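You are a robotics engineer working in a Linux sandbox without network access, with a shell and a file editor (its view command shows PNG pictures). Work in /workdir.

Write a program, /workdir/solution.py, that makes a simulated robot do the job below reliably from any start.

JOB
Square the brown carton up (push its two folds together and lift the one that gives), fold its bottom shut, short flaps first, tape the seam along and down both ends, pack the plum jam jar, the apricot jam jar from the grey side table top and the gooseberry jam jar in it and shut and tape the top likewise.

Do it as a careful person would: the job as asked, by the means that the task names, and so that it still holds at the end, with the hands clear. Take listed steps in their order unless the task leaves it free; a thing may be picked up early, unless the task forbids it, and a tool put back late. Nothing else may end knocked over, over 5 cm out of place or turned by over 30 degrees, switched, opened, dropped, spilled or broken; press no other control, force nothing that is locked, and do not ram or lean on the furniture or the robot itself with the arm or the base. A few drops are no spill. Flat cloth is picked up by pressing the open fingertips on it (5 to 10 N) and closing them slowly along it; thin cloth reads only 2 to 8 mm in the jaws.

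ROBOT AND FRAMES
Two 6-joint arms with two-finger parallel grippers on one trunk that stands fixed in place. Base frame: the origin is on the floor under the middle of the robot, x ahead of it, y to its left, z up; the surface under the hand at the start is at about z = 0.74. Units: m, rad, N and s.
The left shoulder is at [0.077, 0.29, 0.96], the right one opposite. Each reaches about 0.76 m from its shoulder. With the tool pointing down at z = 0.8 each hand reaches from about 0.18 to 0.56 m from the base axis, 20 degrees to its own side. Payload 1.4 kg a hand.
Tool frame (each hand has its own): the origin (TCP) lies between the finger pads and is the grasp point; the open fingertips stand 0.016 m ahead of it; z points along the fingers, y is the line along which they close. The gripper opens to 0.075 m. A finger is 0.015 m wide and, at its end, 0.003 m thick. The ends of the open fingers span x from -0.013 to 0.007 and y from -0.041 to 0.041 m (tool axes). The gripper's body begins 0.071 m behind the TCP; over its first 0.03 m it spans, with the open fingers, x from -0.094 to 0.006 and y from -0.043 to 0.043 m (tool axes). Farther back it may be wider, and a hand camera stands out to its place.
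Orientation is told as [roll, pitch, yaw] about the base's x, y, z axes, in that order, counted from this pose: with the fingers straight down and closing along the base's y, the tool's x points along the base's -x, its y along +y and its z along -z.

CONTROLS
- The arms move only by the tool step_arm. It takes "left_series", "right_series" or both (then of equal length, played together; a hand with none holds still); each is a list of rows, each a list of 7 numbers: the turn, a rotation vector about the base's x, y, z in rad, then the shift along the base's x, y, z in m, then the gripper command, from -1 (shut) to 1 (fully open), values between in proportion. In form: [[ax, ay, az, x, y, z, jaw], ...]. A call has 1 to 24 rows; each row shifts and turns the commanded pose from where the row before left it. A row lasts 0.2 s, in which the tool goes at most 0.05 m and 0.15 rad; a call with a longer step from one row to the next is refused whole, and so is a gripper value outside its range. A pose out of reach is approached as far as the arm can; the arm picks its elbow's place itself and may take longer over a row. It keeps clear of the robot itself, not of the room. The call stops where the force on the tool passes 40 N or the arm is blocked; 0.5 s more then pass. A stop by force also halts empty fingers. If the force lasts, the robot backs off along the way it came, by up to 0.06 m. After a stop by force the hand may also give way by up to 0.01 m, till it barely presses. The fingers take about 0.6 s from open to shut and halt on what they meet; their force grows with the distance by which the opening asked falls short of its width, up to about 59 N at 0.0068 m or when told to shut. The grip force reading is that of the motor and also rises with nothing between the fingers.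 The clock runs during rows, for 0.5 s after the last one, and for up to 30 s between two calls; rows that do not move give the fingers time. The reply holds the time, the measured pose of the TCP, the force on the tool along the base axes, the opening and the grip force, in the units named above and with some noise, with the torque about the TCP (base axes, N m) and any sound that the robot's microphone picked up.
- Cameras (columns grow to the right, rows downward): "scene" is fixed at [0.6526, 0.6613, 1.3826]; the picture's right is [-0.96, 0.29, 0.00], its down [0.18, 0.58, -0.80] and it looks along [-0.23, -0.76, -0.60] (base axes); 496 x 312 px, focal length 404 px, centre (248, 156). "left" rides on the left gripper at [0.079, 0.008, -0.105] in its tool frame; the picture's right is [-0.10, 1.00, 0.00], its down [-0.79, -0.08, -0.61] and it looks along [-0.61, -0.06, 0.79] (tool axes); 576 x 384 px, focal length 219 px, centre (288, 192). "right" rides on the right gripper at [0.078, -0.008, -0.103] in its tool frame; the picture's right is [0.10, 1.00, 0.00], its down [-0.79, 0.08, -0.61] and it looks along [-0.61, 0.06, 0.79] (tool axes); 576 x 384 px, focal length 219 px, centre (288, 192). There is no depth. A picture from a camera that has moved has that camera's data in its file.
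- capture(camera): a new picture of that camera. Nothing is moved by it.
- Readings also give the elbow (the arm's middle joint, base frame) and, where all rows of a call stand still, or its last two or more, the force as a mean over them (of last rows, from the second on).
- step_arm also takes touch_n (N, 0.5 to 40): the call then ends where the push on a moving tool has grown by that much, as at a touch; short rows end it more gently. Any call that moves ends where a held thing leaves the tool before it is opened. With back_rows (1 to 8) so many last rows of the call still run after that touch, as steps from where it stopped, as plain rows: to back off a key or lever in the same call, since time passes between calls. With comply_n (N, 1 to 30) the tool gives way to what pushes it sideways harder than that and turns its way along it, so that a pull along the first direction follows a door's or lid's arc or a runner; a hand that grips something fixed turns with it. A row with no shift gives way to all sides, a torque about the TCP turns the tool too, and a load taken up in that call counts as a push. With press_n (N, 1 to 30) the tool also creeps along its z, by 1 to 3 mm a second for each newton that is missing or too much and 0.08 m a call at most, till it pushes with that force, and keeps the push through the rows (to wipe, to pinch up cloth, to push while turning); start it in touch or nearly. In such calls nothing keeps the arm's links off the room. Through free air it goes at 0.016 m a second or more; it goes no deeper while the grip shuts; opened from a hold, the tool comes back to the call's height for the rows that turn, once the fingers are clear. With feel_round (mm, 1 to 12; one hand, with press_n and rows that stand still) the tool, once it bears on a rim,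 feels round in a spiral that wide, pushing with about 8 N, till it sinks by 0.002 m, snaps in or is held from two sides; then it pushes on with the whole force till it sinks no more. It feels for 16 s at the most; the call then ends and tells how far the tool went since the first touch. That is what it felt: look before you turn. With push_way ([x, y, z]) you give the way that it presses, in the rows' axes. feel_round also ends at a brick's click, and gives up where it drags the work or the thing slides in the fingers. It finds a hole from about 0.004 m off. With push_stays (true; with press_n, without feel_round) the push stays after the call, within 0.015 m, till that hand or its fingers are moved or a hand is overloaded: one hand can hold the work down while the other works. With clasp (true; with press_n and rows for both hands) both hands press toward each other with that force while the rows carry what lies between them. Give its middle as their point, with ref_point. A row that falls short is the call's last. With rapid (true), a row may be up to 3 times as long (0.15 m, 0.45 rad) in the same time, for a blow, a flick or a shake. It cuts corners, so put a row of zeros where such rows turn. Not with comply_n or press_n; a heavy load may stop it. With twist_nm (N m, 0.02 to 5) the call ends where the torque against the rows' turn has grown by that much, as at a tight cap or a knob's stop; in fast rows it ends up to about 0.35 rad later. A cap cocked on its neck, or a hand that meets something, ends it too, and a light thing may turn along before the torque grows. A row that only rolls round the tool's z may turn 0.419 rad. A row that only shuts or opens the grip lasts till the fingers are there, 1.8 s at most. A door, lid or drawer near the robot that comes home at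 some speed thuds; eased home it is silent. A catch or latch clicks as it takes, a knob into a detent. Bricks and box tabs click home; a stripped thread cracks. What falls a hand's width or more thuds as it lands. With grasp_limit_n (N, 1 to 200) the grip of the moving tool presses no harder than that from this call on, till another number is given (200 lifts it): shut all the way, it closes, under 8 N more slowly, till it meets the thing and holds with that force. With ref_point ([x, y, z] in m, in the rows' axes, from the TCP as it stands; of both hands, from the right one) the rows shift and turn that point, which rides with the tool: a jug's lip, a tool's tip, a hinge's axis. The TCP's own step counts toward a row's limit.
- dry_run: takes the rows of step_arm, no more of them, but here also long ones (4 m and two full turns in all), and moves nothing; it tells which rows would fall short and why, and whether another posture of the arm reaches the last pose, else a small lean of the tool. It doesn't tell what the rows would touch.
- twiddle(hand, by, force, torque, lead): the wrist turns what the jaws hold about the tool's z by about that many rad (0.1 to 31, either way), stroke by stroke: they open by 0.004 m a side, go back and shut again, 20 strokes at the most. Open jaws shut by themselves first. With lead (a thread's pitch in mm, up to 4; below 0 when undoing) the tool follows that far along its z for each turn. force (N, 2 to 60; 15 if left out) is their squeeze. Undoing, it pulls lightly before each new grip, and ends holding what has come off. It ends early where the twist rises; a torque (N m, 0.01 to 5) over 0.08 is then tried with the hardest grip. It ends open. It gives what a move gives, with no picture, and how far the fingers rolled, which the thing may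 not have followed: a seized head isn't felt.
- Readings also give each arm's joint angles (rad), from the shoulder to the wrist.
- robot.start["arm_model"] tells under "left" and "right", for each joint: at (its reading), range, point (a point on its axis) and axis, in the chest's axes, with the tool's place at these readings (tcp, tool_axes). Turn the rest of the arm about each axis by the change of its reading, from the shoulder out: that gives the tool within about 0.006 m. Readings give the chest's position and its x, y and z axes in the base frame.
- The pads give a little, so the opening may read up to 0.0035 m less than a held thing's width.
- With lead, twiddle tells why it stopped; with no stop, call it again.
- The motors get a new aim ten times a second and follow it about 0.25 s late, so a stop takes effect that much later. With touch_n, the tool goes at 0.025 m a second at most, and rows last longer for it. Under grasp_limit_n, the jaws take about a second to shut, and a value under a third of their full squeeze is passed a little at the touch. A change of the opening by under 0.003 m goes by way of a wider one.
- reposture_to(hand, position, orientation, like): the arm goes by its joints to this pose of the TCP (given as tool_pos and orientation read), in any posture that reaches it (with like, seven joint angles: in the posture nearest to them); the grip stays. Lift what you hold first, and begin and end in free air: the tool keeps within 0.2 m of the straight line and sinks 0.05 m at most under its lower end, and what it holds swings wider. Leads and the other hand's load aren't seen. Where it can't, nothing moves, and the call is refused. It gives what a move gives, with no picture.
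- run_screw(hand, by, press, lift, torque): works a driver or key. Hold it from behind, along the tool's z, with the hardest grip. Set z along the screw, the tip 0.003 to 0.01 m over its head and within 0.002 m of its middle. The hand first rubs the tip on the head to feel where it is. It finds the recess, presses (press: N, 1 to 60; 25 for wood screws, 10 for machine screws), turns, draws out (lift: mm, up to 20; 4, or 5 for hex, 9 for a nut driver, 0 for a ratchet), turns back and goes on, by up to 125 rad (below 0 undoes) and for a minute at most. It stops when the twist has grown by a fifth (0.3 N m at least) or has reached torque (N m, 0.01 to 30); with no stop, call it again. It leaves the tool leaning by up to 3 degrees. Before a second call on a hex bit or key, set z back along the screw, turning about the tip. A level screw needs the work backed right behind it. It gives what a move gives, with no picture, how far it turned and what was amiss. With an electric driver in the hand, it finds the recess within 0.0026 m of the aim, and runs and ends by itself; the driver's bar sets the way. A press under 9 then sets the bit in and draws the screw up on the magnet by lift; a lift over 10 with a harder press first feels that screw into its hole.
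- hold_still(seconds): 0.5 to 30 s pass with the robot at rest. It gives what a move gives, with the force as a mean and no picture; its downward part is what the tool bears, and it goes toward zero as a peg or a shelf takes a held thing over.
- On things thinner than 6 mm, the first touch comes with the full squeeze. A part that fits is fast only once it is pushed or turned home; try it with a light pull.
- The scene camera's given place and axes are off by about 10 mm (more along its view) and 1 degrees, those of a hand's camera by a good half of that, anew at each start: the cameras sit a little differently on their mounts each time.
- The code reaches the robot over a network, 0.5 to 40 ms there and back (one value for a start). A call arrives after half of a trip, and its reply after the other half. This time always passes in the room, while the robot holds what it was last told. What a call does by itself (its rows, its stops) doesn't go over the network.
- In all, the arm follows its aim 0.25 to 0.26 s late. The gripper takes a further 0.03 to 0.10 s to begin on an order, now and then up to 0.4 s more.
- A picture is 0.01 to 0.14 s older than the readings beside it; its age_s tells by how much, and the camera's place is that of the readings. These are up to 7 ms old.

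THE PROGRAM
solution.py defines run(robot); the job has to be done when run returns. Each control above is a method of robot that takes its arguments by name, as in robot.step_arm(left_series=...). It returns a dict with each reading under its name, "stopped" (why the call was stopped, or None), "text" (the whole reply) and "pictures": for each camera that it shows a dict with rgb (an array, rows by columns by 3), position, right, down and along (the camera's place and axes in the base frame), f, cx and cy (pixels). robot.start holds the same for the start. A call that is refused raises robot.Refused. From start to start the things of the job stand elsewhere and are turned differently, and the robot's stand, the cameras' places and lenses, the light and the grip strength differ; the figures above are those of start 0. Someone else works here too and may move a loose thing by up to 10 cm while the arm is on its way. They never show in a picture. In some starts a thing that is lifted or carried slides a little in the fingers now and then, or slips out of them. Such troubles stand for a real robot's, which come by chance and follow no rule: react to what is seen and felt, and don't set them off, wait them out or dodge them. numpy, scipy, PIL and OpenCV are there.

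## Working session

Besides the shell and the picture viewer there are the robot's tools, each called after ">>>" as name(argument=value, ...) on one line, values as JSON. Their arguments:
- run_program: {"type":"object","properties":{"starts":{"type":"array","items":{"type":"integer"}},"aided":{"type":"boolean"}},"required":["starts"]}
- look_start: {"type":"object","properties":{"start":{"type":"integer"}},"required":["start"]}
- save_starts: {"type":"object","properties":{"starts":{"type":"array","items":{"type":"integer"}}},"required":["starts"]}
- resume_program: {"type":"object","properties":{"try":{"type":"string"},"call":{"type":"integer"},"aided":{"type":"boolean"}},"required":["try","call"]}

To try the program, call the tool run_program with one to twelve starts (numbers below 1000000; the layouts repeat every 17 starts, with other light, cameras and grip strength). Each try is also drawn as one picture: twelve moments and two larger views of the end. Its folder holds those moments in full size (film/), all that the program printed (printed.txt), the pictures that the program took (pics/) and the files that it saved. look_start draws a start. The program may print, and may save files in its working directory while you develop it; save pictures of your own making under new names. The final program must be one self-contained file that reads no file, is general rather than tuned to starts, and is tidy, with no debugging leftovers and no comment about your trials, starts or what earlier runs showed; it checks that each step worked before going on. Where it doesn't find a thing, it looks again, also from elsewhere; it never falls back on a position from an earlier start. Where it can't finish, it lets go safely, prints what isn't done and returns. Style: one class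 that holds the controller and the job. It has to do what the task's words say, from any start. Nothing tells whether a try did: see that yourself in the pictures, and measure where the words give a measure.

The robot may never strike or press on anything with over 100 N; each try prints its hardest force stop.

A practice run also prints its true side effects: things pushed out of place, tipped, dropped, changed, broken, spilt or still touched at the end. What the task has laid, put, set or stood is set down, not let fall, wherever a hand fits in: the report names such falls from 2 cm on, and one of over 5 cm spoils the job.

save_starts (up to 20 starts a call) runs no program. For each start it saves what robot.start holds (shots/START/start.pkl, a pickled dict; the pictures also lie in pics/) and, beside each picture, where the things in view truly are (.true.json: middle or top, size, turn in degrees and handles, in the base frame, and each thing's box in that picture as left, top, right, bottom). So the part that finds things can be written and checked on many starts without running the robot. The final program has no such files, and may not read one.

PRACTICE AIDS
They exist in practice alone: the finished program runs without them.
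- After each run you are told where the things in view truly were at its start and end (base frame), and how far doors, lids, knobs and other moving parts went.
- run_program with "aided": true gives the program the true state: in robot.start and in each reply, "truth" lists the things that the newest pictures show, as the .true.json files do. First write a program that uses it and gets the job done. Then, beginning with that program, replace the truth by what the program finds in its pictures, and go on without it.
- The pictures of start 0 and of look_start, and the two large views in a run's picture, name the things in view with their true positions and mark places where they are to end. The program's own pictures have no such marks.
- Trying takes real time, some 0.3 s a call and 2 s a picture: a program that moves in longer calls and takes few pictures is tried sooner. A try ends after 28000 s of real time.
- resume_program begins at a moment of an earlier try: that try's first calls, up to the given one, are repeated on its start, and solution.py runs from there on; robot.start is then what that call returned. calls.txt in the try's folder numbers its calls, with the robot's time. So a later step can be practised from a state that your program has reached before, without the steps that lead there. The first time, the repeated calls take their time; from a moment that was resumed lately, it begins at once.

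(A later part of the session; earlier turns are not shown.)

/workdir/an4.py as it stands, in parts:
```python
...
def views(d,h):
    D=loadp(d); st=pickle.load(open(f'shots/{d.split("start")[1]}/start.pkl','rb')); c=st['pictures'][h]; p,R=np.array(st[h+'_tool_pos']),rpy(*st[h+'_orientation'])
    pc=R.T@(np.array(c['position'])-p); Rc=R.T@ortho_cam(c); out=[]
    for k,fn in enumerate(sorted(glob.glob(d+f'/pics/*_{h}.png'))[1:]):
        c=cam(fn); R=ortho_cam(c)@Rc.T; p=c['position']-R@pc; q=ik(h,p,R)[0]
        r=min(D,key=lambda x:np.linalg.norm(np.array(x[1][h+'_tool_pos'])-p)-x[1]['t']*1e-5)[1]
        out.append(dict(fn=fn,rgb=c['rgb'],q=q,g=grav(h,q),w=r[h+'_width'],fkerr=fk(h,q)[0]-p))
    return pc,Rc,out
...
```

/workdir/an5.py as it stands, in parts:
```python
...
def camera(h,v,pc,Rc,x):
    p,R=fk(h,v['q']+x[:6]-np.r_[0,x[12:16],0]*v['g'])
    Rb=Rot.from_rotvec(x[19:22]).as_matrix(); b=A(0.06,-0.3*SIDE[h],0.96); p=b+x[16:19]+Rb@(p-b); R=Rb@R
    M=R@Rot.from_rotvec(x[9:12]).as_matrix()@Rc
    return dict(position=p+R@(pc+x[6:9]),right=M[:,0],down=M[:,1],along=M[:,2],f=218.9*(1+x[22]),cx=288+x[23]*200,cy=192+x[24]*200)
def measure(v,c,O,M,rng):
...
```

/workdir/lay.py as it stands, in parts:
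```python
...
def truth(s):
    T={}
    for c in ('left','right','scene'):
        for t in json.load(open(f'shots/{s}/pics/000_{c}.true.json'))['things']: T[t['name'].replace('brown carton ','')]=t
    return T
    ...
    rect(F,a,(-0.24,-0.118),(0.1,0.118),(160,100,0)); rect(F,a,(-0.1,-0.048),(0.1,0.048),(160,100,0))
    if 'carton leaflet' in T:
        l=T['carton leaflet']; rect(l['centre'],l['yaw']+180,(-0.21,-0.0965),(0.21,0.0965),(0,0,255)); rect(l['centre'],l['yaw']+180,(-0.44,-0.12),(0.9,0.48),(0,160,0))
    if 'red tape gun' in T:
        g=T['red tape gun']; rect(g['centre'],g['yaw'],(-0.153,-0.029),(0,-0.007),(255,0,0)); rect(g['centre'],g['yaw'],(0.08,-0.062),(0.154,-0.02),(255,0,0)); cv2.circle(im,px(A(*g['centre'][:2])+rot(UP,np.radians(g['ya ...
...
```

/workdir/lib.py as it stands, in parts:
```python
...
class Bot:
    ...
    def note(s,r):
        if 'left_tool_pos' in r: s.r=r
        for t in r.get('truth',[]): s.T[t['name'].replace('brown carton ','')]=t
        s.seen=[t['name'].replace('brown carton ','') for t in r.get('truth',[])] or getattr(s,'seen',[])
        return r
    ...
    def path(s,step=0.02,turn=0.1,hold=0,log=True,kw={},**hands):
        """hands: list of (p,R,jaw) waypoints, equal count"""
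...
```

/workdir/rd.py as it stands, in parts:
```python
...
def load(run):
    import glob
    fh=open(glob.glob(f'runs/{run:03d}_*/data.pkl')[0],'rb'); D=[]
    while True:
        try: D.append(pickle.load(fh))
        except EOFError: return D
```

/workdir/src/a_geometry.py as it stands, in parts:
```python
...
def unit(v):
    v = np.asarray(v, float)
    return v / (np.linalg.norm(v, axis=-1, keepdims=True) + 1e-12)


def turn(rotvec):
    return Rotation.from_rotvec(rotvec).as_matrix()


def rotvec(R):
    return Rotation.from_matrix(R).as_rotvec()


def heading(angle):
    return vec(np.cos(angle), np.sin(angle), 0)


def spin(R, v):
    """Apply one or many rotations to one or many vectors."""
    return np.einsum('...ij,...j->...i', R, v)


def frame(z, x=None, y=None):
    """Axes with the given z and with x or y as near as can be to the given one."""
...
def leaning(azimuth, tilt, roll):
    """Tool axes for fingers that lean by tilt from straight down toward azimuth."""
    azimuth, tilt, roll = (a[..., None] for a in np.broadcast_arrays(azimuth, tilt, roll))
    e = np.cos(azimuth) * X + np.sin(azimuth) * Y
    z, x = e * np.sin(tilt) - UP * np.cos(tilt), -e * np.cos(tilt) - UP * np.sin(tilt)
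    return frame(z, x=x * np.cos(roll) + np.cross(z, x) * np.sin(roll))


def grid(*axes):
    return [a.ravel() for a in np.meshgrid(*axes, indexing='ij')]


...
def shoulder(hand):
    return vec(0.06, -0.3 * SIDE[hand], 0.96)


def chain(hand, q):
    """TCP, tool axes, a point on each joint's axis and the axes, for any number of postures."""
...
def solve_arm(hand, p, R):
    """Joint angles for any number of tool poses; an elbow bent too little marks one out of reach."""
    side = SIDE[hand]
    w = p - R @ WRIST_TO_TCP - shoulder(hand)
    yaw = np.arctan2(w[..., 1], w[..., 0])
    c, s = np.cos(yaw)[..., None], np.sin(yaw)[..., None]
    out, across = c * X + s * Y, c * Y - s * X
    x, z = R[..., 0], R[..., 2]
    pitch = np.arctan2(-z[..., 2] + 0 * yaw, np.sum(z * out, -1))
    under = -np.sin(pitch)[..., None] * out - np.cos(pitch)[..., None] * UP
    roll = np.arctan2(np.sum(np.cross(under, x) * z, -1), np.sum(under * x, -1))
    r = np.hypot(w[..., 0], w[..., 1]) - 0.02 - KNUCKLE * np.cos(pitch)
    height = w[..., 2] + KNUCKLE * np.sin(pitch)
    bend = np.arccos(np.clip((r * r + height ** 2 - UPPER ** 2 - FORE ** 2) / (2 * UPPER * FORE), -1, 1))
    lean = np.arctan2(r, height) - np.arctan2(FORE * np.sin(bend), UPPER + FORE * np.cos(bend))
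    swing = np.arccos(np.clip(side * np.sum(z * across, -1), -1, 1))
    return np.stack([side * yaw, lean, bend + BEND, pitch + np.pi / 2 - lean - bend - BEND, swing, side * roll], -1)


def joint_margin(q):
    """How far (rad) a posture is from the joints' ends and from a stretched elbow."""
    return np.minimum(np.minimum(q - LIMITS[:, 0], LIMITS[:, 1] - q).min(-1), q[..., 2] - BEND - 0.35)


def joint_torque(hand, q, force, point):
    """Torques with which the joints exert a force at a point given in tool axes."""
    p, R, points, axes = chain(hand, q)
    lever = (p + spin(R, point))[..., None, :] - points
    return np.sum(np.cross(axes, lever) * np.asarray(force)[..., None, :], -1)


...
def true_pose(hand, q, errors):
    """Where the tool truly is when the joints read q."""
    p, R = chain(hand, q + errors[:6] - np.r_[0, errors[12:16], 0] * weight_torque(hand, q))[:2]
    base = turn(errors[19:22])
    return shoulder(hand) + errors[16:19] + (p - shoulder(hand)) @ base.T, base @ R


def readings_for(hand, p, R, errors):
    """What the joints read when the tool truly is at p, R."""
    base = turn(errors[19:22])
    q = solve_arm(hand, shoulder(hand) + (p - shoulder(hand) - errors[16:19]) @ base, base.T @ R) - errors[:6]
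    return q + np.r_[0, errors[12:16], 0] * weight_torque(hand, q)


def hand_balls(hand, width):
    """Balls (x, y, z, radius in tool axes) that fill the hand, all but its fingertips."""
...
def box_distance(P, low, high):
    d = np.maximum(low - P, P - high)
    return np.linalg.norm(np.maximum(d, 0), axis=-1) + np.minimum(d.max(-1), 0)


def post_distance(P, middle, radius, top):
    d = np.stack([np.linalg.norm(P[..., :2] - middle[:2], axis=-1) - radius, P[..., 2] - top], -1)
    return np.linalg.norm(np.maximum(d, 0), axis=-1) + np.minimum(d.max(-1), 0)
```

```bash
cd /workdir && cat > src/b_things.py <<'E'


# ---------------------------------------------------------------- the carton

LONG, SHORT, DEEP, CARD, FLAP = 0.2, 0.14, 0.096, 0.004, 0.07
FLAT = np.radians(2)


def carton_panels(opening, flaps=None):
    """Panels by name as (origin, axes, low, high), in the frame of the front wall's outer face:
    x along the wall, y toward the top flaps, z into the carton. Flaps are named by wall and end."""
    rise = SHORT * vec(-np.cos(opening), 0, np.sin(opening))
    corners = [vec(-LONG / 2, 0, CARD), vec(LONG / 2, 0, CARD)]
    corners += [corners[1] + rise, corners[0] + rise]
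    panels = {}
    for i, wall in enumerate(('front', 'left', 'back', 'right')):
        a, b = corners[i], corners[(i + 1) % 4]
        along, half = unit(b - a), np.linalg.norm(b - a) / 2
        inward = vec(-along[2], 0, along[0])
        panels[wall] = ((a + b) / 2, np.column_stack([along, Y, inward]),
                        vec(-half, -DEEP / 2, -CARD), vec(half, DEEP / 2, 0))
        crease, inset = (DEEP / 2 - CARD, 0.004) if i % 2 else (DEEP / 2, 0.003)
        for end, s in (('bottom', -1), ('top', 1)):
            angle = (flaps or {}).get((wall, end), 0.0)
            out = s * Y * np.cos(angle) + inward * np.sin(angle)
            face = inward * np.cos(angle) - s * Y * np.sin(angle)
            panels[wall, end] = ((a + b) / 2 + s * crease * Y - inward * CARD / 2, np.column_stack([along, out, face]),
                                 vec(inset - half, 0, -CARD / 2), vec(half - inset, FLAP, CARD / 2))
    return panels


def flat_marks():
    """Points on the rim and the slots of the flat carton's upper layer, with the outward direction at each."""
    def top(u):
        return 2 * CARD + min(LONG / 2 - u, SHORT) * FLAT
    edges = [((-0.24, -0.044), (-0.24, 0.044), -X, False), ((0.1, -0.042), (0.1, 0.042), X, False)]
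    for s in (-1, 1):
        edges += [((-0.235, s * 0.118), (-0.045, s * 0.118), s * Y, False),
                  ((-0.237, s * 0.052), (-0.237, s * 0.116), -X, False),
                  ((0.096, s * 0.052), (0.096, s * 0.11), X, False),
                  ((-0.043, s * 0.052), (-0.043, s * 0.116), X, True),
                  ((-0.036, s * 0.052), (-0.036, s * 0.11), -X, True)]
    marks = [((u, v, top(u)), outward, slot) for a, b, outward, slot in edges
             for u, v in np.linspace(a, b, int(np.linalg.norm(np.subtract(a, b)) / 0.005))]
    return [np.array(column) for column in zip(*marks)]


# ---------------------------------------------------------------- pictures

def project(view, P):
    d = (P - view['place']) @ view['axes']
    return d[..., :2] / np.maximum(d[..., 2:], 1e-3) * view['f'] + view['centre']


def rays(view, pixels):
    d = (np.asarray(pixels, float) - view['centre']) / view['f']
    return np.concatenate([d, np.ones(d.shape[:-1] + (1,))], -1) @ view['axes'].T


def onto_level(view, pixels, height):
    d = rays(view, pixels)
    return view['place'] + d * (height - view['place'][2]) / np.minimum(d[..., 2:], -1e-6)


def sample(image, pixels):
    return map_coordinates(image, [pixels[..., 1] - 0.5, pixels[..., 0] - 0.5], order=1, mode='nearest')


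def in_sight(view, pixels, border=4):
    """Which pixels lie in the picture and are not covered by the camera's own hand."""
    u, v = pixels[..., 0], pixels[..., 1]
    rows, columns = view['rgb'].shape[:2]
    seen = (u > border) & (u < columns - border) & (v > border) & (v < rows - border)
    if view['name'] in HANDS:
        spread = np.abs(u - 288) - view['width'] * 750
        seen &= ~((v > 148) & (spread < np.minimum(12 + (v - 148) * 0.85, 115))
                  & ((spread > -14 - (v - 148) * 0.1) | (v > 240)))
    return seen


def edge_normals(view, P, along, outward):
    """Pixels of points on edges, and the unit normals there that point the outward way."""
    pixels = project(view, P)
    normals = unit(project(view, P + 1e-3 * along) - pixels)[:, ::-1] * (-1, 1)
    return pixels, normals * np.sign(np.sum((project(view, P + 1e-3 * outward) - pixels) * normals, 1))[:, None]


def steepest_drop(image, pixels, normals, reach):
    """Where along each normal the image falls most within reach, and by how much."""
    steps = np.arange(-reach - 1.25, reach + 1.26, 0.25)
    profile = sample(image, pixels[:, None] + steps[:, None] * normals[:, None])
    drop = profile[:, :-8] - profile[:, 8:]
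    i, k = np.arange(len(drop)), drop[:, 1:-1].argmax(1) + 1
    bend = np.maximum(2 * drop[i, k] - drop[i, k + 1] - drop[i, k - 1], 1e-6)
    shift = steps[k + 4] + np.clip(0.125 * (drop[i, k + 1] - drop[i, k - 1]) / bend, -0.2, 0.2)
    return pixels + shift[:, None] * normals, drop[i, k]


def softened(residuals, scale):
    """Residuals whose squares grow only slowly beyond scale, so that strays count little."""
    return np.sign(residuals) * np.sqrt(np.log1p((residuals / scale) ** 2))


def fingertip_pixels(views):
    """The two open fingertips, from pictures in which only the background changes."""
    grey = np.percentile([v['rgb'][125:215, 190:386].astype(np.float32).mean(2) for v in views], 70, axis=0)
    grey = cv2.resize(grey, None, fx=8, fy=8, interpolation=cv2.INTER_CUBIC)
    tips = []
    for left in (0, 98):
        part = grey[:, left * 8:(left + 98) * 8]
        level = (np.percentile(part[-100:], 20) + np.median(part[:160])) / 2
        for _ in range(2):
            labels = cv2.connectedComponents((part < level).astype(np.uint8))[1]
            if not labels[-1].any():
                return None
            rows, columns = np.nonzero(labels == np.bincount(labels[-1][labels[-1] > 0]).argmax())
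            row = rows.min()
            column = columns[rows < row + 16].mean()
            if row < 40 or not 30 < column < 750:
                return None
            c = int(column)
            level = (np.percentile(part[row + 30:row + 70, c - 20:c + 20], 10)
                     + np.median(part[row - 40:row - 16, c - 30:c + 30])) / 2
        tips.append((190 + left + (column + 0.5) / 8, 125 + row / 8))
    return np.array(tips)
E
cat > src/c_motion.py <<'E'


class Unfinished(Exception):
    """A step of the job could not be done."""


class CartonPacker:
    """Squares, tapes, packs and shuts the carton with two soft arms, their cameras and a tape gun."""

    def __init__(self, robot):
        self.robot = robot
        self.reply = robot.start
        self.random = np.random.default_rng(0)
        self.errors = {h: ERROR_MEAN.copy() for h in HANDS}
        self.sent = {h: self.read_pose(h) for h in HANDS}
        self.aim = {h: self.joints(h) for h in HANDS}
        self.jaw = {h: 1.0 for h in HANDS}
        self.slack = {h: np.zeros(6) for h in HANDS}
        self.trim = {h: np.zeros(6) for h in HANDS}
        self.push = {h: np.zeros(3) for h in HANDS}
        self.held = {h: None for h in HANDS}
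        self.mount = {}
        for h in HANDS:
            (p, R), view = self.read_pose(h), self.raw_view(robot.start, h)
            self.mount[h] = R.T @ (view['place'] - p), R.T @ view['axes']
        self.obstacles = {}
        self.origin, self.axes, self.opening, self.flaps = None, None, FLAT, {}

    # ------------------------------------------------------------ readings

    def read_pose(self, hand):
        R = Rotation.from_euler('xyz', self.reply[hand + '_orientation']).as_matrix() @ np.diag([-1.0, 1, -1])
        return np.array(self.reply[hand + '_tool_pos'], float), R

    def joints(self, hand):
        return solve_arm(hand, *self.read_pose(hand))

    def pose(self, hand):
        return true_pose(hand, self.joints(hand), self.errors[hand])

    def aimed(self, hand):
        return true_pose(hand, self.aim[hand], self.errors[hand])

    def posture(self, hand, p, R):
        return readings_for(hand, p, R, self.errors[hand])

    def width(self, hand):
        return self.reply[hand + '_width']

    def exerted(self, hand, point=TIP):
        """The force that the hand exerts at a point, from how far its joints give."""
        q = self.joints(hand)
        give = solve_arm(hand, *self.sent[hand]) - q - self.slack[hand] * FRICTION
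        levers = np.array([joint_torque(hand, q, axis, point) for axis in np.eye(3)]).T
        noise = STIFFNESS * FRICTION
        return np.linalg.lstsq(levers / noise[:, None], give * STIFFNESS / noise, rcond=None)[0]

    # ------------------------------------------------------------ moving

    def command(self, hand, q, push):
        """The pose to ask for so that the soft joints come to q, given friction, load and push."""
        torque = joint_torque(hand, q, push, TIP)
        if self.held[hand]:
            torque = torque + joint_torque(hand, q, self.held[hand]['weight'] * UP, self.held[hand]['middle'])
        q = q + self.slack[hand] * FRICTION + self.trim[hand] + torque / STIFFNESS
        return chain(hand, np.clip(q, LIMITS[:, 0] + 0.002, LIMITS[:, 1] - 0.002))[:2]

    def play(self, tracks, jaws=None, pushes=None, **options):
        """Take the hands through postures, one a row. Returns why a call was cut short, or None."""
        count = len(next(iter(tracks.values())))
        rows, poses = {h: [] for h in tracks}, {h: [self.sent[h]] for h in tracks}
        start = dict(self.push)
        self.jaw.update(jaws or {})
        self.push.update(pushes or {})
        for i in range(count):
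            goals = {}
            for h, track in tracks.items():
                step = track[i] - self.aim[h]
                self.aim[h] = track[i]
                self.slack[h] = np.clip(self.slack[h] + step / 0.002, -1, 1)
                self.trim[h] = self.trim[h] * np.exp(-np.abs(step) / 0.15)
                p, R = self.command(h, track[i], start[h] + (self.push[h] - start[h]) * (i + 1) / count)
                goals[h] = rotvec(R @ poses[h][-1][1].T), p - poses[h][-1][0]
            parts = int(max(max(np.linalg.norm(a) / 0.148, np.linalg.norm(d) / 0.049) for a, d in goals.values())) + 1
            for h, (a, d) in goals.items():
                for _ in range(parts):
                    rows[h].append([float(x) for x in (*a / parts, *d / parts, self.jaw[h])])
                    poses[h].append((poses[h][-1][0] + d / parts, turn(a / parts) @ poses[h][-1][1]))
        total = len(next(iter(rows.values())))
        for first in range(0, total, 24):
            self.reply = self.robot.step_arm(**{h + '_series': rows[h][first:first + 24] for h in tracks}, **options)
            why = self.reply['stopped'] or ('out of reach' if 'out of reach' in self.reply['text'] else None)
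            for h in tracks:
                self.sent[h] = poses[h][min(first + 24, total)]
                if why:
                    self.sent[h], self.aim[h] = self.read_pose(h), self.joints(h)
                    self.slack[h], self.trim[h], self.push[h] = np.zeros(6), np.zeros(6), np.zeros(3)
            if why:
                return why
        return None

    def go(self, step=0.02, swing=0.1, jaws=None, pushes=None, rest=0, **paths):
        """Move one hand or both along straight pieces through their lists of poses (p, R)."""
        tracks = {h: [] for h in paths}
        now = {h: self.aimed(h) for h in paths}
        for poses in zip(*paths.values()):
            legs = {h: (p - now[h][0], rotvec(R @ now[h][1].T)) for h, (p, R) in zip(paths, poses)}
            count = int(max(max(np.linalg.norm(d) / step, np.linalg.norm(a) / swing) for d, a in legs.values())) + 1
            share = np.arange(1, count + 1)[:, None] / count
            for (h, (d, a)), pose in zip(legs.items(), poses):
                tracks[h] += list(self.posture(h, now[h][0] + share * d, turn(share * a) @ now[h][1]))
                now[h] = pose
        for h, track in tracks.items():
            if joint_margin(np.array(track)).min() < -0.05:
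                raise Unfinished(f'the {h} arm does not reach that far')
            track += track[-1:] * rest
        return self.play(tracks, jaws, pushes)

    def shift(self, hand, by, **options):
        p, R = self.aimed(hand)
        return self.go(**{hand: [(p + by, R)]}, **options)

    def stay(self, rows=1, jaws=None, pushes=None, **options):
        hands = list({**(jaws or {}), **(pushes or {})}) or HANDS
        return self.play({h: [self.aim[h]] * rows for h in hands}, jaws, pushes, **options)

    def settle(self, *hands, within=0.001, tries=4):
        """Work off what the joints' friction leaves of the way."""
        for _ in range(tries):
            late = [h for h in hands if np.linalg.norm(self.pose(h)[0] - self.aimed(h)[0]) > within]
            if not late:
                return
            for h in late:
                miss = self.aim[h] - self.joints(h)
                way = np.where(np.abs(miss) > 0.001, np.sign(miss), 0)
                onward = way * self.slack[h] > 0.9
                self.trim[h] = np.clip(self.trim[h] + np.where(onward, miss, 0.3 * miss), -0.05, 0.05)
                self.slack[h] = np.where(way == 0, self.slack[h], way)
            self.play({h: [self.aim[h]] for h in late})

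    # ------------------------------------------------------------ keeping clear

    def balls(self, hand, q, width=None):
        """Centres and radii of balls round the forearm, the hand and what it holds."""
        width = self.width(hand) if width is None else width
        p, R = true_pose(hand, q, self.errors[hand])
        points = chain(hand, q + self.errors[hand][:6])[2]
        shape = hand_balls(hand, width)
        shape = np.vstack([[(-0.003, s * (width / 2 + 0.002), 0.007, 0.009) for s in (-1, 1)], shape])
        if self.held[hand]:
            shape = np.vstack([shape, self.held[hand]['balls']])
        elbow, knuckle, wrist = (points[..., i, None, :] for i in (2, 3, 4))
        arm = [elbow + np.linspace(0, 1, 6)[:, None] * (knuckle - elbow), (knuckle + wrist) / 2]
        centres = np.concatenate([p[..., None, :] + shape[:, :3] @ np.swapaxes(R, -1, -2)] + arm, -2)
        return centres, np.r_[shape[:, 3], [0.04] * 6, 0.045]

    def carton_distance(self, P):
        Q = (P - self.origin) @ self.axes
        return np.minimum.reduce([box_distance((Q - origin) @ axes, low, high)
                                  for origin, axes, low, high in carton_panels(self.opening, self.flaps).values()])

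    def gaps(self, hand, q, width=None, ignore=(), other=None, tips=True):
        """The free room round the arm at each posture, by obstacle."""
        P, radii = self.balls(hand, q, width)
        if not tips:
            P, radii = P[..., 2:, :], radii[2:]
        trunk = [box_distance(P, vec(-0.06, -0.415, 0.82), vec(0.165, 0.415, 0.86))]
        trunk += [post_distance(P, shoulder(h), 0.06, 1.0) for h in HANDS]
        room = {'table': P[..., 2] - TABLE, 'trunk': np.minimum.reduce(trunk) - 0.02}
        room.update({name: distance(P) for name, distance in self.obstacles.items() if name not in ignore})
        if self.origin is not None and 'carton' not in ignore:
            room['carton'] = self.carton_distance(P)
        if 'arm' not in ignore:
            centres, sizes = self.balls(OTHER[hand], self.aim[OTHER[hand]] if other is None else other)
            square = np.sum(P * P, -1)[..., None] - 2 * P @ centres.T + np.sum(centres * centres, -1)
            room['arm'] = (np.sqrt(np.maximum(square, 0)) - sizes).min(-1) - 0.02
        return {name: (distance - radii).min(-1) for name, distance in room.items()}

    def room(self, hand, q, **options):
        return np.minimum.reduce(list(self.gaps(hand, q, **options).values()))

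    def route(self, hand, goal, width, ignore=()):
        """Postures that lead to the goal through free air, or None."""
        start = self.aim[hand]
        ends = self.gaps(hand, np.array([start, goal]), width, ignore)

        def free(a, b):
            q = np.linspace(a, b, int(np.abs(b - a).max() / 0.04) + 2)
            near = [np.abs(q - end).max(1) * 0.05 - 0.002 for end in (start, goal)]
            return all((gap >= np.minimum(0.025, np.minimum(ends[name][0] + near[0], ends[name][1] + near[1]))).all()
                       for name, gap in self.gaps(hand, q, width, ignore).items())

        if free(start, goal):
            return [goal]
        trees = [[(start, [])], [(goal, [goal])]]
        for attempt in range(500):
            side, spread = attempt % 2, min(0.15 + attempt / 300, 0.8)
            base = trees[side][self.random.integers(len(trees[side]))][0]
            p, R = true_pose(hand, base + (goal if side == 0 else start) * 0, self.errors[hand])
            toward = true_pose(hand, (goal, start)[side], self.errors[hand])
            share = self.random.uniform(0, 0.6)
            p = p + share * (toward[0] - p) + spread * (self.random.normal(size=3) * 0.12 + 0.2 * UP)
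            q = base + share * ((goal, start)[side] - base) + spread * 0.4 * self.random.normal(size=6)
            q = self.posture(hand, p, true_pose(hand, q, self.errors[hand])[1])
            if joint_margin(q) < 0.03:
                continue
            links = [next((n for n in sorted(tree, key=lambda n: np.abs(n[0] - q).max())[:2] if free(n[0], q)), None)
                     for tree in trees]
            if links[0] and links[1]:
                return links[0][1] + [q] + links[1][1]
            if links[0]:
                trees[0].append((q, links[0][1] + [q]))
            if links[1]:
                trees[1].append((q, [q] + links[1][1]))
        return None

    def travel(self, hand, p, R, jaw=None, ignore=(), pace=0.1):
        """Bring a hand to a pose through free air."""
        jaw = self.jaw[hand] if jaw is None else jaw
        width = self.width(hand) if self.held[hand] else max(self.width(hand), (jaw + 1) * 0.0375)
        stops = self.route(hand, self.posture(hand, p, R), width, ignore)
        if stops is None:
            raise Unfinished(f'the {hand} arm finds no free way')
        track = []
        for a, b in zip([self.aim[hand]] + stops, stops):
            track += list(np.linspace(a, b, int(np.abs(b - a).max() / pace) + 2)[1:])
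        if len(track) > 2:
            track[-1:] = [0.35 * track[-2] + 0.65 * track[-1], 0.1 * track[-2] + 0.9 * track[-1], track[-1]]
        why = self.play({hand: track}, {hand: jaw})
        if why:
            raise Unfinished(f'the {hand} arm was stopped on its way: {why}')

    def choose(self, hand, p, R, cost, width=0.0, enough=0.02, **options):
        """Of candidates (rows), each a series of poses (columns), the one with most reach and room at least cost."""
        q = self.posture(hand, p, np.broadcast_to(R, p.shape + (3,)))
        margin = joint_margin(q).min(1)
        score = 2 * np.minimum(margin, 0.3) - cost
        order = [i for i in np.argsort(-score) if margin[i] > 0.03]
        best = (-np.inf, None)
        for first in range(0, len(order), 100):
            batch = np.array(order[first:first + 100])
            if score[batch[0]] + 1 < best[0]:
                break
            room = self.room(hand, q[batch], width=width, **options).min(1)
            total = np.where(room > 0, score[batch] + np.minimum(room / enough, 1), -np.inf)
            best = max(best, (total.max(), batch[total.argmax()]), key=lambda b: b[0])
        return best[1]

    def park(self, hand):
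        self.travel(hand, vec(0.27, -0.42 * SIDE[hand], 0.99), frame(-UP, x=-X))

    # ------------------------------------------------------------ looking

    @staticmethod
    def raw_view(reply, name):
        picture = reply['pictures'][name]
        left, _, right = np.linalg.svd(np.column_stack([picture[k] for k in ('right', 'down', 'along')]))
        return {'name': name, 'rgb': np.asarray(picture['rgb']), 'place': np.array(picture['position'], float),
                'axes': left @ right, 'f': picture['f'], 'centre': vec(picture['cx'], picture['cy'])}

    def placed(self, view, errors):
        """The view with its camera where it truly is, given its arm's errors."""
        p, R = true_pose(view['name'], view['q'], errors)
        place, axes = self.mount[view['name']]
        return {**view, 'place': p + R @ (place + errors[6:9]), 'axes': R @ turn(errors[9:12]) @ axes,
                'f': view['lens'] * (1 + errors[22])}

    def look(self, name):
        if name in HANDS:
            self.play({name: [self.aim[name]]})
        self.reply = self.robot.capture(camera=name)
        view = self.raw_view(self.reply, name)
        colour = cv2.GaussianBlur(view['rgb'].astype(np.float32), (0, 0), 0.5)
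        view.update(warm=colour[..., 0] - colour[..., 2], grey=colour.mean(2))
        if name not in HANDS:
            return view
        view.update(q=self.joints(name), width=self.width(name), lens=view['f'])
        return self.placed(view, self.errors[name])

    def viewpoints(self, hand, target, distances, count=3000, steep=0.5):
        """Tool poses, in reach and in free air, from which the hand's camera has the target in its clear half."""
        draw = self.random.uniform
        R = leaning(draw(-np.pi, np.pi, count), 1.4 * np.sqrt(draw(0, 1, count)), draw(-np.pi, np.pi, count))
        sight = spin(R, unit(np.stack([draw(-0.35, -0.15, count), draw(-0.3, 0.3, count), np.ones(count)], 1)))
        p = target - sight * draw(*distances, count)[:, None] - R @ self.mount[hand][0]
        q = self.posture(hand, p, R)
        good = np.nonzero((joint_margin(q) > 0.12) & (sight[:, 2] < -steep))[0][:250]
        good = good[self.room(hand, q[good], width=0.075) > 0.03]
        return p[good], R[good], q[good]

    def flat_edges(self, view, origin, axes, reach):
        """Marks of the flat carton that show in a view: their numbers, where they show and their normals."""
        points, outward, slot = flat_marks()
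        pixels, normals = edge_normals(view, origin + points @ axes.T, np.cross(UP, outward) @ axes.T, outward @ axes.T)
        found, drop = steepest_drop(view['warm'], pixels, normals, reach)
        inside, outside = sample(view['warm'], found - 2 * normals), sample(view['grey'], found + 3.5 * normals)
        good = in_sight(view, pixels) & (drop > 0.12 * inside) & (inside > 35) & np.where(slot, reach < 4, outside > 70)
        return np.nonzero(good)[0], (found - 0.55 * normals)[good], normals[good]

    def calibrate(self, views, reaches=(24, 12, 6, 3, 2)):
        """Fit both arms' errors and the flat carton's place to views of the carton and of the fingertips."""
        points = flat_marks()[0]
        tips = {h: fingertip_pixels([v for v in views if v['name'] == h]) for h in HANDS}
        apexes = np.array([(0.006, -0.0391, 0.016), (0.006, 0.0391, 0.016)])
        mean, spread = np.r_[ERROR_MEAN, ERROR_MEAN, 0, 0, 0], np.r_[ERROR_SPREAD, ERROR_SPREAD, 0.03, 0.03, 0.1]

        def unpack(z):
            x = mean + z * spread
            return {'left': x[:23], 'right': x[23:46]}, self.origin + np.r_[x[46:48], 0], turn(x[48] * UP) @ self.axes

        def misses(z, marks):
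            errors, origin, axes = unpack(z)
            return [np.sum((project(self.placed(v, errors[v['name']]), origin + points[i] @ axes.T) - at) * n, 1)
                    for v, (i, at, n) in zip(views, marks)]

        def residuals(z, marks, scale):
            errors, parts = unpack(z)[0], [z, 0.35 * softened(np.concatenate(misses(z, marks)), scale)]
            for h in HANDS:
                view = self.placed(next(v for v in views if v['name'] == h), errors[h])
                p, R = true_pose(h, view['q'], errors[h])
                if tips[h] is not None:
                    parts.append((project(view, p + apexes @ R.T) - tips[h]).ravel() / 0.3)
            return np.concatenate(parts)

        z = np.zeros(len(mean))
        for reach in reaches:
            errors, origin, axes = unpack(z)
            marks = [self.flat_edges(self.placed(v, errors[v['name']]), origin, axes, reach) for v in views]
            z = least_squares(residuals, z, args=(marks, max(0.5, reach / 6)), max_nfev=6).x
        self.errors, self.origin, self.axes = unpack(z)
        return [np.mean(np.abs(m) < 1) * len(m) if len(m) else 0 for m in misses(z, marks)]

    def survey(self, hand, count):
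        """Views of the flat carton from postures as unlike as can be."""
        p, R, q = self.viewpoints(hand, self.origin - 0.07 * self.axes[:, 0], (0.22, 0.36), count=6000)
        taken = [self.aim[hand]]
        for _ in range(count):
            taken.append(q[np.linalg.norm((q[:, None] - taken) * (2, 2, 2, 1.5, 1.5, 0.7), axis=2).min(1).argmax()])
        views = []
        for goal in sorted(taken[1:], key=lambda g: g[5]):
            self.travel(hand, *true_pose(hand, goal, self.errors[hand]), jaw=1.0)
            views.append(self.look(hand))
        return views
E
cat > dev.py <<'E'
import glob,pickle,os,sys,time,json
for _f in sorted(glob.glob('/workdir/src/*.py')): exec(compile(open(_f).read(),_f,'exec'))
np.set_printoptions(precision=4,suppress=True,linewidth=170)
def f(v,d=0): return '('+','.join('%.*f'%(d,x+0.) for x in np.round(v,d))+')'
class Spy:
    def __init__(s,robot): s._r=robot; s.start=robot.start; s.Refused=robot.Refused; s.n=0; s.T={}; s.seen=[]; s.note(robot.start)
    def note(s,r):
        if r.get('truth'): s.seen=[t['name'].replace('brown carton ','') for t in r['truth']]; s.T.update(zip(s.seen,r['truth']))
    def __getattr__(s,k):
        def call(**kw):
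            r=getattr(s._r,k)(**kw); s.n+=1; s.note(r)
            for l in r['text'].split('\n'):
                if 'out of reach' in l or 'sound' in l or 'heard' in l: print('   [%d] %s'%(s.n,l[:200]))
            if r.get('stopped'): print('   [%d] STOP %s'%(s.n,r['stopped'][:160]))
            return r
        return call
class Dev(CartonPacker):
    def __init__(s,robot):
        spy=Spy(robot); t=robot.start['t']
        if t>0:
            for fn in sorted(glob.glob('/workdir/runs/*/ck_*_%.1f.pkl'%t),reverse=True):
                d,n,T,rp=pickle.load(open(fn,'rb'))
                if np.abs(np.array(rp['right_tool_pos']+rp['left_tool_pos'])-(list(robot.start['right_tool_pos'])+list(robot.start['left_tool_pos']))).max()<0.0015: break
            else: raise RuntimeError('no checkpoint')
            s.__dict__.update(d); s.robot=spy; spy.n=n; spy.T={**T,**spy.T}; s.reply=robot.start; s.obstacles={}; s.rebuild()
        else: super().__init__(spy)
    def rebuild(s): s.truth_obstacles()
    def ck(s,name):
        d={k:v for k,v in s.__dict__.items() if k not in ('robot','reply','obstacles')}
        pickle.dump((d,s.robot.n,s.robot.T,{k:list(s.reply[k]) for k in ('right_tool_pos','left_tool_pos')}),open('ck_%d_%.1f.pkl'%(s.robot.n,s.reply['t']),'wb')); print('CK',name,'call',s.robot.n)
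    def truth_obstacles(s):
        T=s.robot.T
        for n,t in T.items():
            if 'jar' in n: s.obstacles[n]=lambda P,c=np.array(t['centre']):post_distance(P,c,0.026,c[2]+0.031)
        if 'red tape gun' in T and not any(s.held.values()):
            t=T['red tape gun']
            def gun(P,c=vec(*t['centre'][:2],.74),M=turn(UP*np.radians(t['yaw']))):
                Q=(P-c)@M; return np.minimum.reduce([post_distance(Q,vec(0.035,0.007),0.055,0.058),box_distance(Q,vec(-0.153,-0.03,0),vec(0,-0.006,0.048)),box_distance(Q,vec(0.08,-0.062,0),vec(0.154,-0.02,0.056))])
            s.obstacles['gun']=gun
        if 'carton leaflet' in T:
            t=T['carton leaflet']
            def leaf(P,c=vec(*t['centre'][:2],.74),M=turn(UP*np.radians(t['yaw']))):
                Q=(P-c)@M; return np.maximum.reduce([np.abs(Q[...,0])-0.21,Q[...,2]-0.265,-(Q[...,1]+0.0965)*0.855+Q[...,2]*0.519])
            s.obstacles['leaflet']=leaf
    def truth_flat(s):
        t=s.robot.T['inside']; u=heading(np.radians(t['yaw']+180)); v=np.cross(u,UP)
        return vec(*t['top'][:2],.74)+0.042*v,np.column_stack([u,v,UP])
    def loc(s,p): return (p-s.origin)@s.axes
    def at(s,*a): return s.origin+s.axes@vec(*a)
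    def show(s,*hands,pt=TIP):
        o='[%d]'%s.robot.n
        for h in hands:
            p,R=s.pose(h); a,Ra=s.aimed(h)
            o+=' |%s tip%s e%s r%.0f F%s w%.1f'%(h[0],f(s.loc(p+R@pt)*1000,1),f((p+R@pt-a-Ra@pt)@s.axes*1000,1),np.linalg.norm(rotvec(R@Ra.T))*57.3,f(s.exerted(h,pt)@s.axes,1),s.width(h)*1000)
        print(o)
    def state(s):
        T=s.robot.T; o=' '.join('%s%s:%d'%(n[0],n.split()[1][0],T[n]['now']) for n in sorted(s.robot.seen) if 'now' in T[n])
        t=T.get('brown carton',{}); print('    ',o,'| F',f(s.loc(np.array(t.get('centre',(0,0,0))))*1000),t.get('yaw'),t.get('tilt'),'' if 'brown carton' in s.robot.seen else 'old')
    def begin(s):
        s.truth_obstacles(); s.origin,s.axes=s.truth_flat(); t0=time.time(); views=[]
        s.obstacles['air']=lambda P:P[...,2]-0.8
        s.park('left')
        for h in ('right','left'):
            views+=s.survey(h,8); s.park(h)
        del s.obstacles['air']; t1=time.time(); o,a=s.truth_flat()
        n=s.calibrate(views); print('calib',f(n),'time %.0f %.0f'%(t1-t0,time.time()-t1),'shift',f((s.origin-o)*1000,1),f(rotvec(s.axes@a.T)*1000))
        for h in HANDS: print(h,f(s.errors[h]*1000))
        pickle.dump(views,open('views.pkl','wb'))
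E
cat > solution.py <<'E'
import sys; sys.path.insert(0,'/workdir')
from dev import *
def run(robot):
    s=Dev(robot); s.begin(); s.ck('calibrated')
    for h,pts in (('right',[(-0.15,0),(0,0.05),(-0.2,-0.08)]),('left',[(0,-0.08),(-0.08,-0.08),(0.05,0)])):
        for u,v in pts:
            z=0.008+min(0.1-u,0.14)*FLAT
            R=leaning(*grid(np.arange(-3.14,3.1,0.26),np.arange(0,0.9,0.15),np.arange(-3.14,3.1,0.26)))
            P=(s.at(u,v,z)+np.outer([0.03,0],UP))[None]-(R@TIP)[:,None]
            i=s.choose(h,P,R[:,None],-R[:,2,2]*-1+np.abs(R[:,2,0]),tips=False)
            s.travel(h,P[i,0],R[i],jaw=-1); s.show(h); s.settle(h); s.show(h)
            s.go(**{h:[(P[i,1]+0.006*UP,R[i])]},step=0.008); s.show(h); s.stay(pushes={h:np.zeros(3)}); 
            s.shift(h,-0.014*UP,step=0.003); s.show(h); print('  z card',round(z*1000,1),f(R[i][2],2)); s.shift(h,0.04*UP)
        s.park(h)
E
```

```text
(no output)
```

>>> run_program(starts=[0], aided=true)

```text
start 0: the program crashed; ended at 10 s after 5 calls; force stops 0; side effects: none; picture: runs/014_start0/film.png
truly, at the start (base frame, m): brown carton middle [0.425, -0.12, 0.742], turned -135.0 degrees; plum jam jar middle [0.693, 0.174, 0.771], turned -81.0 degrees; brown carton inside top [0.395, -0.09, 0.813], turned -135.0 degrees; apricot jam jar middle [0.568, 0.063, 0.771], turned 64.0 degrees; gooseberry jam jar middle [0.657, -0.061, 0.771], turned 150.0 degrees; brown carton back bottom flap middle [0.267, -0.159, 0.751], turned to 0.0 degrees (shut 90.0, open 0.0); brown carton back wall middle [0.326, -0.218, 0.751], turned to 178.0 degrees (shut 90.0, open 0.0); brown carton front bottom flap middle [0.366, -0.06, 0.742], turned to 0.0 degrees (shut 90.0, open 0.0);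 brown carton left bottom flap middle [0.39, -0.042, 0.748], turned to 0.0 degrees (shut 90.0, open 0.0); brown carton left wall middle [0.446, -0.099, 0.748], turned to 2.0 degrees (shut 90.0, open 0.0); brown carton back top flap middle [0.385, -0.278, 0.751], turned to 0.0 degrees (shut 90.0, open 0.0); brown carton front top flap middle [0.484, -0.179, 0.742], turned to 0.0 degrees (shut 90.0, open 0.0); brown carton left top flap middle [0.503, -0.155, 0.748], turned to 0.0 degrees (shut 90.0, open 0.0); red tape gun middle [0.247, -0.416, 0.769], turned -40.0 degrees; carton leaflet middle [0.632, -0.392, 0.873], turned -135.0 degrees
truly, at the end (base frame, m): brown carton middle [0.425, -0.12, 0.742], turned -135.0 degrees; plum jam jar middle [0.693, 0.174, 0.771], turned -81.0 degrees; brown carton inside top [0.395, -0.09, 0.813], turned -135.0 degrees; apricot jam jar middle [0.568, 0.063, 0.771], turned 64.0 degrees; gooseberry jam jar middle [0.657, -0.061, 0.771], turned 150.0 degrees; brown carton back wall middle [0.326, -0.218, 0.751], turned to 178.0 degrees (shut 90.0, open 0.0); brown carton back top flap middle [0.385, -0.278, 0.751], turned to 0.0 degrees (shut 90.0, open 0.0); brown carton back bottom flap middle [0.267, -0.159, 0.751], turned to 0.0 degrees (shut 90.0, open 0.0); red tape gun middle [0.247, -0.416, 0.769], turned -40.0 degrees; brown carton front top flap middle [0.484, -0.179, 0.742], turned to 0.0 degrees (shut 90.0, open 0.0); brown carton left wall middle [0.446, -0.099, 0.748], turned to 2.0 degrees (shut 90.0, open 0.0); brown carton left top flap middle [0.503, -0.155, 0.748], turned to 0.0 degrees (shut 90.0, open 0.0); brown carton front bottom flap middle [0.366, -0.06, 0.742], turned to 0.0 degrees (shut 90.0,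 open 0.0); brown carton left bottom flap middle [0.39, -0.042, 0.748], turned to 0.0 degrees (shut 90.0, open 0.0); carton leaflet middle [0.632, -0.392, 0.873], turned -135.0 degrees; dish cloth middle [0.664, 0.565, 0.915], its own corners [[0.625, 0.57, 0.901], [0.625, 0.496, 0.903], [0.766, 0.521, 0.901], [0.633, 0.691, 0.901]], 39% lying open
truly, parts that move: brown carton back bottom flap turns from 90 (shut) to 0 (open) degrees: 0 at the start, 0 to 0 on the way, 0 at the end; brown carton back wall turns from 90 (shut) to 0 (open) degrees: 178 at the start, 178 to 178 on the way, 178 at the end; brown carton front bottom flap turns from 90 (shut) to 0 (open) degrees: 0 at the start, 0 to 0 on the way, 0 at the end; brown carton left bottom flap turns from 90 (shut) to 0 (open) degrees: 0 at the start, 0 to 0 on the way, 0 at the end; brown carton left wall turns from 90 (shut) to 0 (open) degrees: 2 at the start, 2 to 2 on the way, 2 at the end; brown carton back top flap turns from 90 (shut) to 0 (open) degrees: 0 at the start, 0 to 0 on the way, 0 at the end; brown carton front top flap turns from 90 (shut) to 0 (open) degrees: 0 at the start, 0 to 0 on the way, 0 at the end; brown carton left top flap turns from 90 (shut) to 0 (open) degrees: 0 at the start, 0 to 0 on the way, 0 at the end
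Traceback (most recent call last):
  File "solution.py", line 4, in run
    s=Dev(robot); s.begin(); s.ck('calibrated')
                  ~~~~~~~^^
  File "/workdir/dev.py", line 64, in begin
    views+=s.survey(h,8); s.park(h)
           ~~~~~~~~^^^^^
  File "/workdir/src/c_motion.py", line 342, in survey
    views.append(self.look(hand))
                 ~~~~~~~~~^^^^^^
  File "/workdir/src/c_motion.py", line 277, in look
    view.update(q=self.joints(name), width=self.width(name), lens=view['f'])
                  ~~~~~~~~~~~^^^^^^
  File "/workdir/src/c_motion.py", line 36, in joints
    return solve_arm(hand, *self.read_pose(hand))
                            ~~~~~~~~~~~~~~^^^^^^
  File "/workdir/src/c_motion.py", line 32, in read_pose
    R = Rotation.from_euler('xyz', self.reply[hand + '_orientation']).as_matrix() @ np.diag([-1.0, 1, -1])
                                   ~~~~~~~~~~^^^^^^^^^^^^^^^^^^^^^^^
KeyError: 'right_orientation'
```

```bash
cd /workdir && python3 - <<'E'
import re
p='src/c_motion.py'; s=open(p).read()
s=s.replace("""        self.reply = self.robot.capture(camera=name)
        view = self.raw_view(self.reply, name)
""","""        view = self.raw_view(self.robot.capture(camera=name), name)
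""").replace("""        view.update(q=self.joints(name), width=self.width(name), lens=view['f'])
""","""        place, axes = self.mount[name]
        R = view['axes'] @ axes.T
        view.update(q=solve_arm(name, view['place'] - R @ place, R), width=self.width(name), lens=view['f'])
""").replace("base + (goal if side == 0 else start) * 0","base")
open(p,'w').write(s)
E
```

```text
(no output)
```

>>> run_program(starts=[0], aided=true)

```text
start 0: the program ran to its end; ended at 194 s after 101 calls; force stops 0; side effects: none; picture: runs/015_start0/film.png
truly, at the start (base frame, m): brown carton middle [0.425, -0.12, 0.742], turned -135.0 degrees; plum jam jar middle [0.693, 0.174, 0.771], turned -81.0 degrees; brown carton inside top [0.395, -0.09, 0.813], turned -135.0 degrees; apricot jam jar middle [0.568, 0.063, 0.771], turned 64.0 degrees; gooseberry jam jar middle [0.657, -0.061, 0.771], turned 150.0 degrees; brown carton back bottom flap middle [0.267, -0.159, 0.751], turned to 0.0 degrees (shut 90.0, open 0.0); brown carton back wall middle [0.326, -0.218, 0.751], turned to 178.0 degrees (shut 90.0, open 0.0); brown carton front bottom flap middle [0.366, -0.06, 0.742], turned to 0.0 degrees (shut 90.0, open 0.0); brown carton left bottom flap middle [0.39, -0.042, 0.748], turned to 0.0 degrees (shut 90.0, open 0.0); brown carton left wall middle [0.446, -0.099, 0.748], turned to 2.0 degrees (shut 90.0, open 0.0); brown carton back top flap middle [0.385, -0.278, 0.751], turned to 0.0 degrees (shut 90.0, open 0.0); brown carton front top flap middle [0.484, -0.179, 0.742], turned to 0.0 degrees (shut 90.0, open 0.0); brown carton left top flap middle [0.503, -0.155, 0.748], turned to 0.0 degrees (shut 90.0, open 0.0); red tape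 gun middle [0.247, -0.416, 0.769], turned -40.0 degrees; carton leaflet middle [0.632, -0.392, 0.873], turned -135.0 degrees
truly, at the end (base frame, m): brown carton middle [0.425, -0.12, 0.742], turned -135.0 degrees; plum jam jar middle [0.693, 0.174, 0.771], turned -81.0 degrees; brown carton inside top [0.396, -0.09, 0.813], turned -135.0 degrees; apricot jam jar middle [0.5, 0.08, 0.771], turned 72.0 degrees; gooseberry jam jar middle [0.657, -0.061, 0.771], turned 150.0 degrees; red tape gun middle [0.247, -0.416, 0.769], turned -40.0 degrees; brown carton right top flap middle [0.36, -0.296, 0.744], turned to 0.0 degrees (shut 90.0, open 0.0); brown carton back top flap middle [0.384, -0.278, 0.751], turned to 0.0 degrees (shut 90.0, open 0.0); brown carton right wall middle [0.304, -0.239, 0.744], turned to 2.0 degrees (shut 90.0, open 0.0); brown carton back wall middle [0.326, -0.218, 0.751], turned to 178.0 degrees (shut 90.0, open 0.0); brown carton right bottom flap middle [0.248, -0.182, 0.744], turned to -0.1 degrees (shut 90.0, open 0.0); brown carton back bottom flap middle [0.267, -0.158, 0.75], turned to 0.5 degrees (shut 90.0, open 0.0); carton leaflet middle [0.632, -0.392, 0.873], turned -135.0 degrees; brown carton front top flap middle [0.484, -0.18, 0.742], turned to 0.0 degrees (shut 90.0, open 0.0); brown carton left top flap middle [0.503, -0.156, 0.748], turned to 0.1 degrees (shut 90.0, open 0.0); brown carton left wall middle [0.447, -0.099, 0.748], turned to 2.0 degrees (shut 90.0, open 0.0)
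truly, parts that move: brown carton back bottom flap turns from 90 (shut) to 0 (open) degrees: 0 at the start, 0 to 0.5 on the way, 0.5 at the end; brown carton back wall turns from 90 (shut) to 0 (open) degrees: 178 at the start, 178 to 178 on the way, 178 at the end; brown carton front bottom flap turns from 90 (shut) to 0 (open) degrees: 0 at the start, 0 to 0 on the way, 0 at the end; brown carton left bottom flap turns from 90 (shut) to 0 (open) degrees: 0 at the start, 0 to 0.4 on the way, 0.4 at the end; brown carton left wall turns from 90 (shut) to 0 (open) degrees: 2 at the start, 2 to 2 on the way, 2 at the end; brown carton back top flap turns from 90 (shut) to 0 (open) degrees: 0 at the start, 0 to 0 on the way, 0 at the end; brown carton front top flap turns from 90 (shut) to 0 (open) degrees: 0 at the start, 0 to 0 on the way, 0 at the end; brown carton left top flap turns from 90 (shut) to 0 (open) degrees: 0 at the start, 0 to 0.1 on the way, 0.1 at the end
calib (21,2,6,18,0,43,4,0,3,8,9,14,30,8,0,0) time 131 20 shift (-1.8,7.7,0.0) (0,0,16)
left (-22,23,-17,32,-30,-66,6,-2,-1,-3,3,-7,0,2,7,-5,1,1,1,2,-18,1,-7)
right (6,-14,29,-40,-47,1,5,-3,-13,-4,-8,-3,1,1,10,4,-1,-2,3,-9,-16,0,-10)
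CK calibrated call 55
[56] |r tip(-150.2,1.0,42.9) e(-0.1,1.0,0.1) r0 F(0.3,-0.2,-1.1) w0.0
[58] |r tip(-150.1,0.6,43.0) e(0.0,0.7,0.1) r0 F(0.3,-0.2,-1.4) w0.0
[59] |r tip(-151.8,0.2,17.6) e(-1.8,0.3,-1.3) r0 F(0.1,-0.1,0.0) w0.0
[61] |r tip(-151.0,-0.4,12.1) e(-1.0,-0.3,7.3) r0 F(2.1,-0.5,-8.8) w0.0
  z card 12.9 (0.00,0.00,-1.00)
[63] |r tip(1.6,49.8,41.3) e(1.6,-0.2,-0.2) r0 F(-0.1,0.3,-1.2) w0.0
[65] |r tip(-0.1,50.2,40.8) e(-0.1,0.2,-0.7) r0 F(-0.2,0.0,0.1) w0.0
[66] |r tip(-1.7,49.7,18.1) e(-1.6,-0.3,0.6) r0 F(0.1,0.2,-0.9) w0.0
[68] |r tip(-1.3,50.2,11.9) e(-1.2,0.3,8.4) r0 F(0.2,0.4,-3.4) w0.0
  z card 11.5 (0.00,0.00,-1.00)
[70] |r tip(-198.8,-79.7,43.5) e(1.2,0.4,0.6) r0 F(-0.2,-0.1,-0.5) w0.0
[74] |r tip(-200.6,-80.4,42.8) e(-0.6,-0.4,-0.1) r0 F(0.1,0.2,0.8) w0.0
[75] |r tip(-200.8,-79.8,19.0) e(-0.8,0.2,0.1) r0 F(0.1,0.2,0.9) w0.0
[77] |r tip(-201.1,-80.8,9.9) e(-1.1,-0.8,5.1) r0 F(0.0,-1.0,-4.5) w0.0
  z card 12.9 (0.00,-0.30,-0.96)
[80] |l tip(-0.9,-79.9,43.5) e(-0.9,0.2,2.1) r0 F(0.2,-0.3,0.7) w0.0
[81] |l tip(0.5,-80.0,40.6) e(0.5,0.1,-0.8) r0 F(0.1,0.0,0.4) w0.0
[82] |l tip(0.9,-78.3,16.7) e(0.9,1.7,-0.8) r0 F(-0.2,0.2,-0.8) w0.0
[84] |l tip(0.8,-78.5,10.6) e(0.8,1.6,7.2) r0 F(-0.6,0.9,-3.4) w0.0
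  z card 11.5 (0.00,0.00,-1.00)
[86] |l tip(-81.8,-82.1,41.3) e(-1.8,-2.0,-1.6) r0 F(0.3,0.0,1.2) w0.0
[87] |l tip(-79.5,-79.9,43.0) e(0.5,0.2,0.1) r0 F(0.2,-0.1,1.1) w0.0
[88] |l tip(-79.8,-79.1,17.1) e(0.2,0.9,-1.8) r0 F(0.1,0.0,0.6) w0.0
[90] |l tip(-80.6,-78.1,11.5) e(-0.6,2.1,6.6) r0 F(-0.5,0.6,-2.2) w0.0
  z card 12.9 (0.00,0.00,-1.00)
[93] |l tip(49.2,0.9,38.8) e(-0.8,1.0,-0.9) r0 F(-0.1,-0.9,1.5) w0.0
[95] |l tip(49.6,0.2,40.3) e(-0.4,0.3,0.6) r0 F(0.0,0.1,-0.4) w0.0
[96] |l tip(48.3,0.1,15.7) e(-1.7,0.2,0.0) r1 F(0.0,-0.1,0.1) w0.0
[98] |l tip(50.1,0.9,8.2) e(0.1,1.0,6.5) r0 F(0.2,0.8,-1.6) w0.0
  z card 9.7 (0.00,0.15,-0.99)
```

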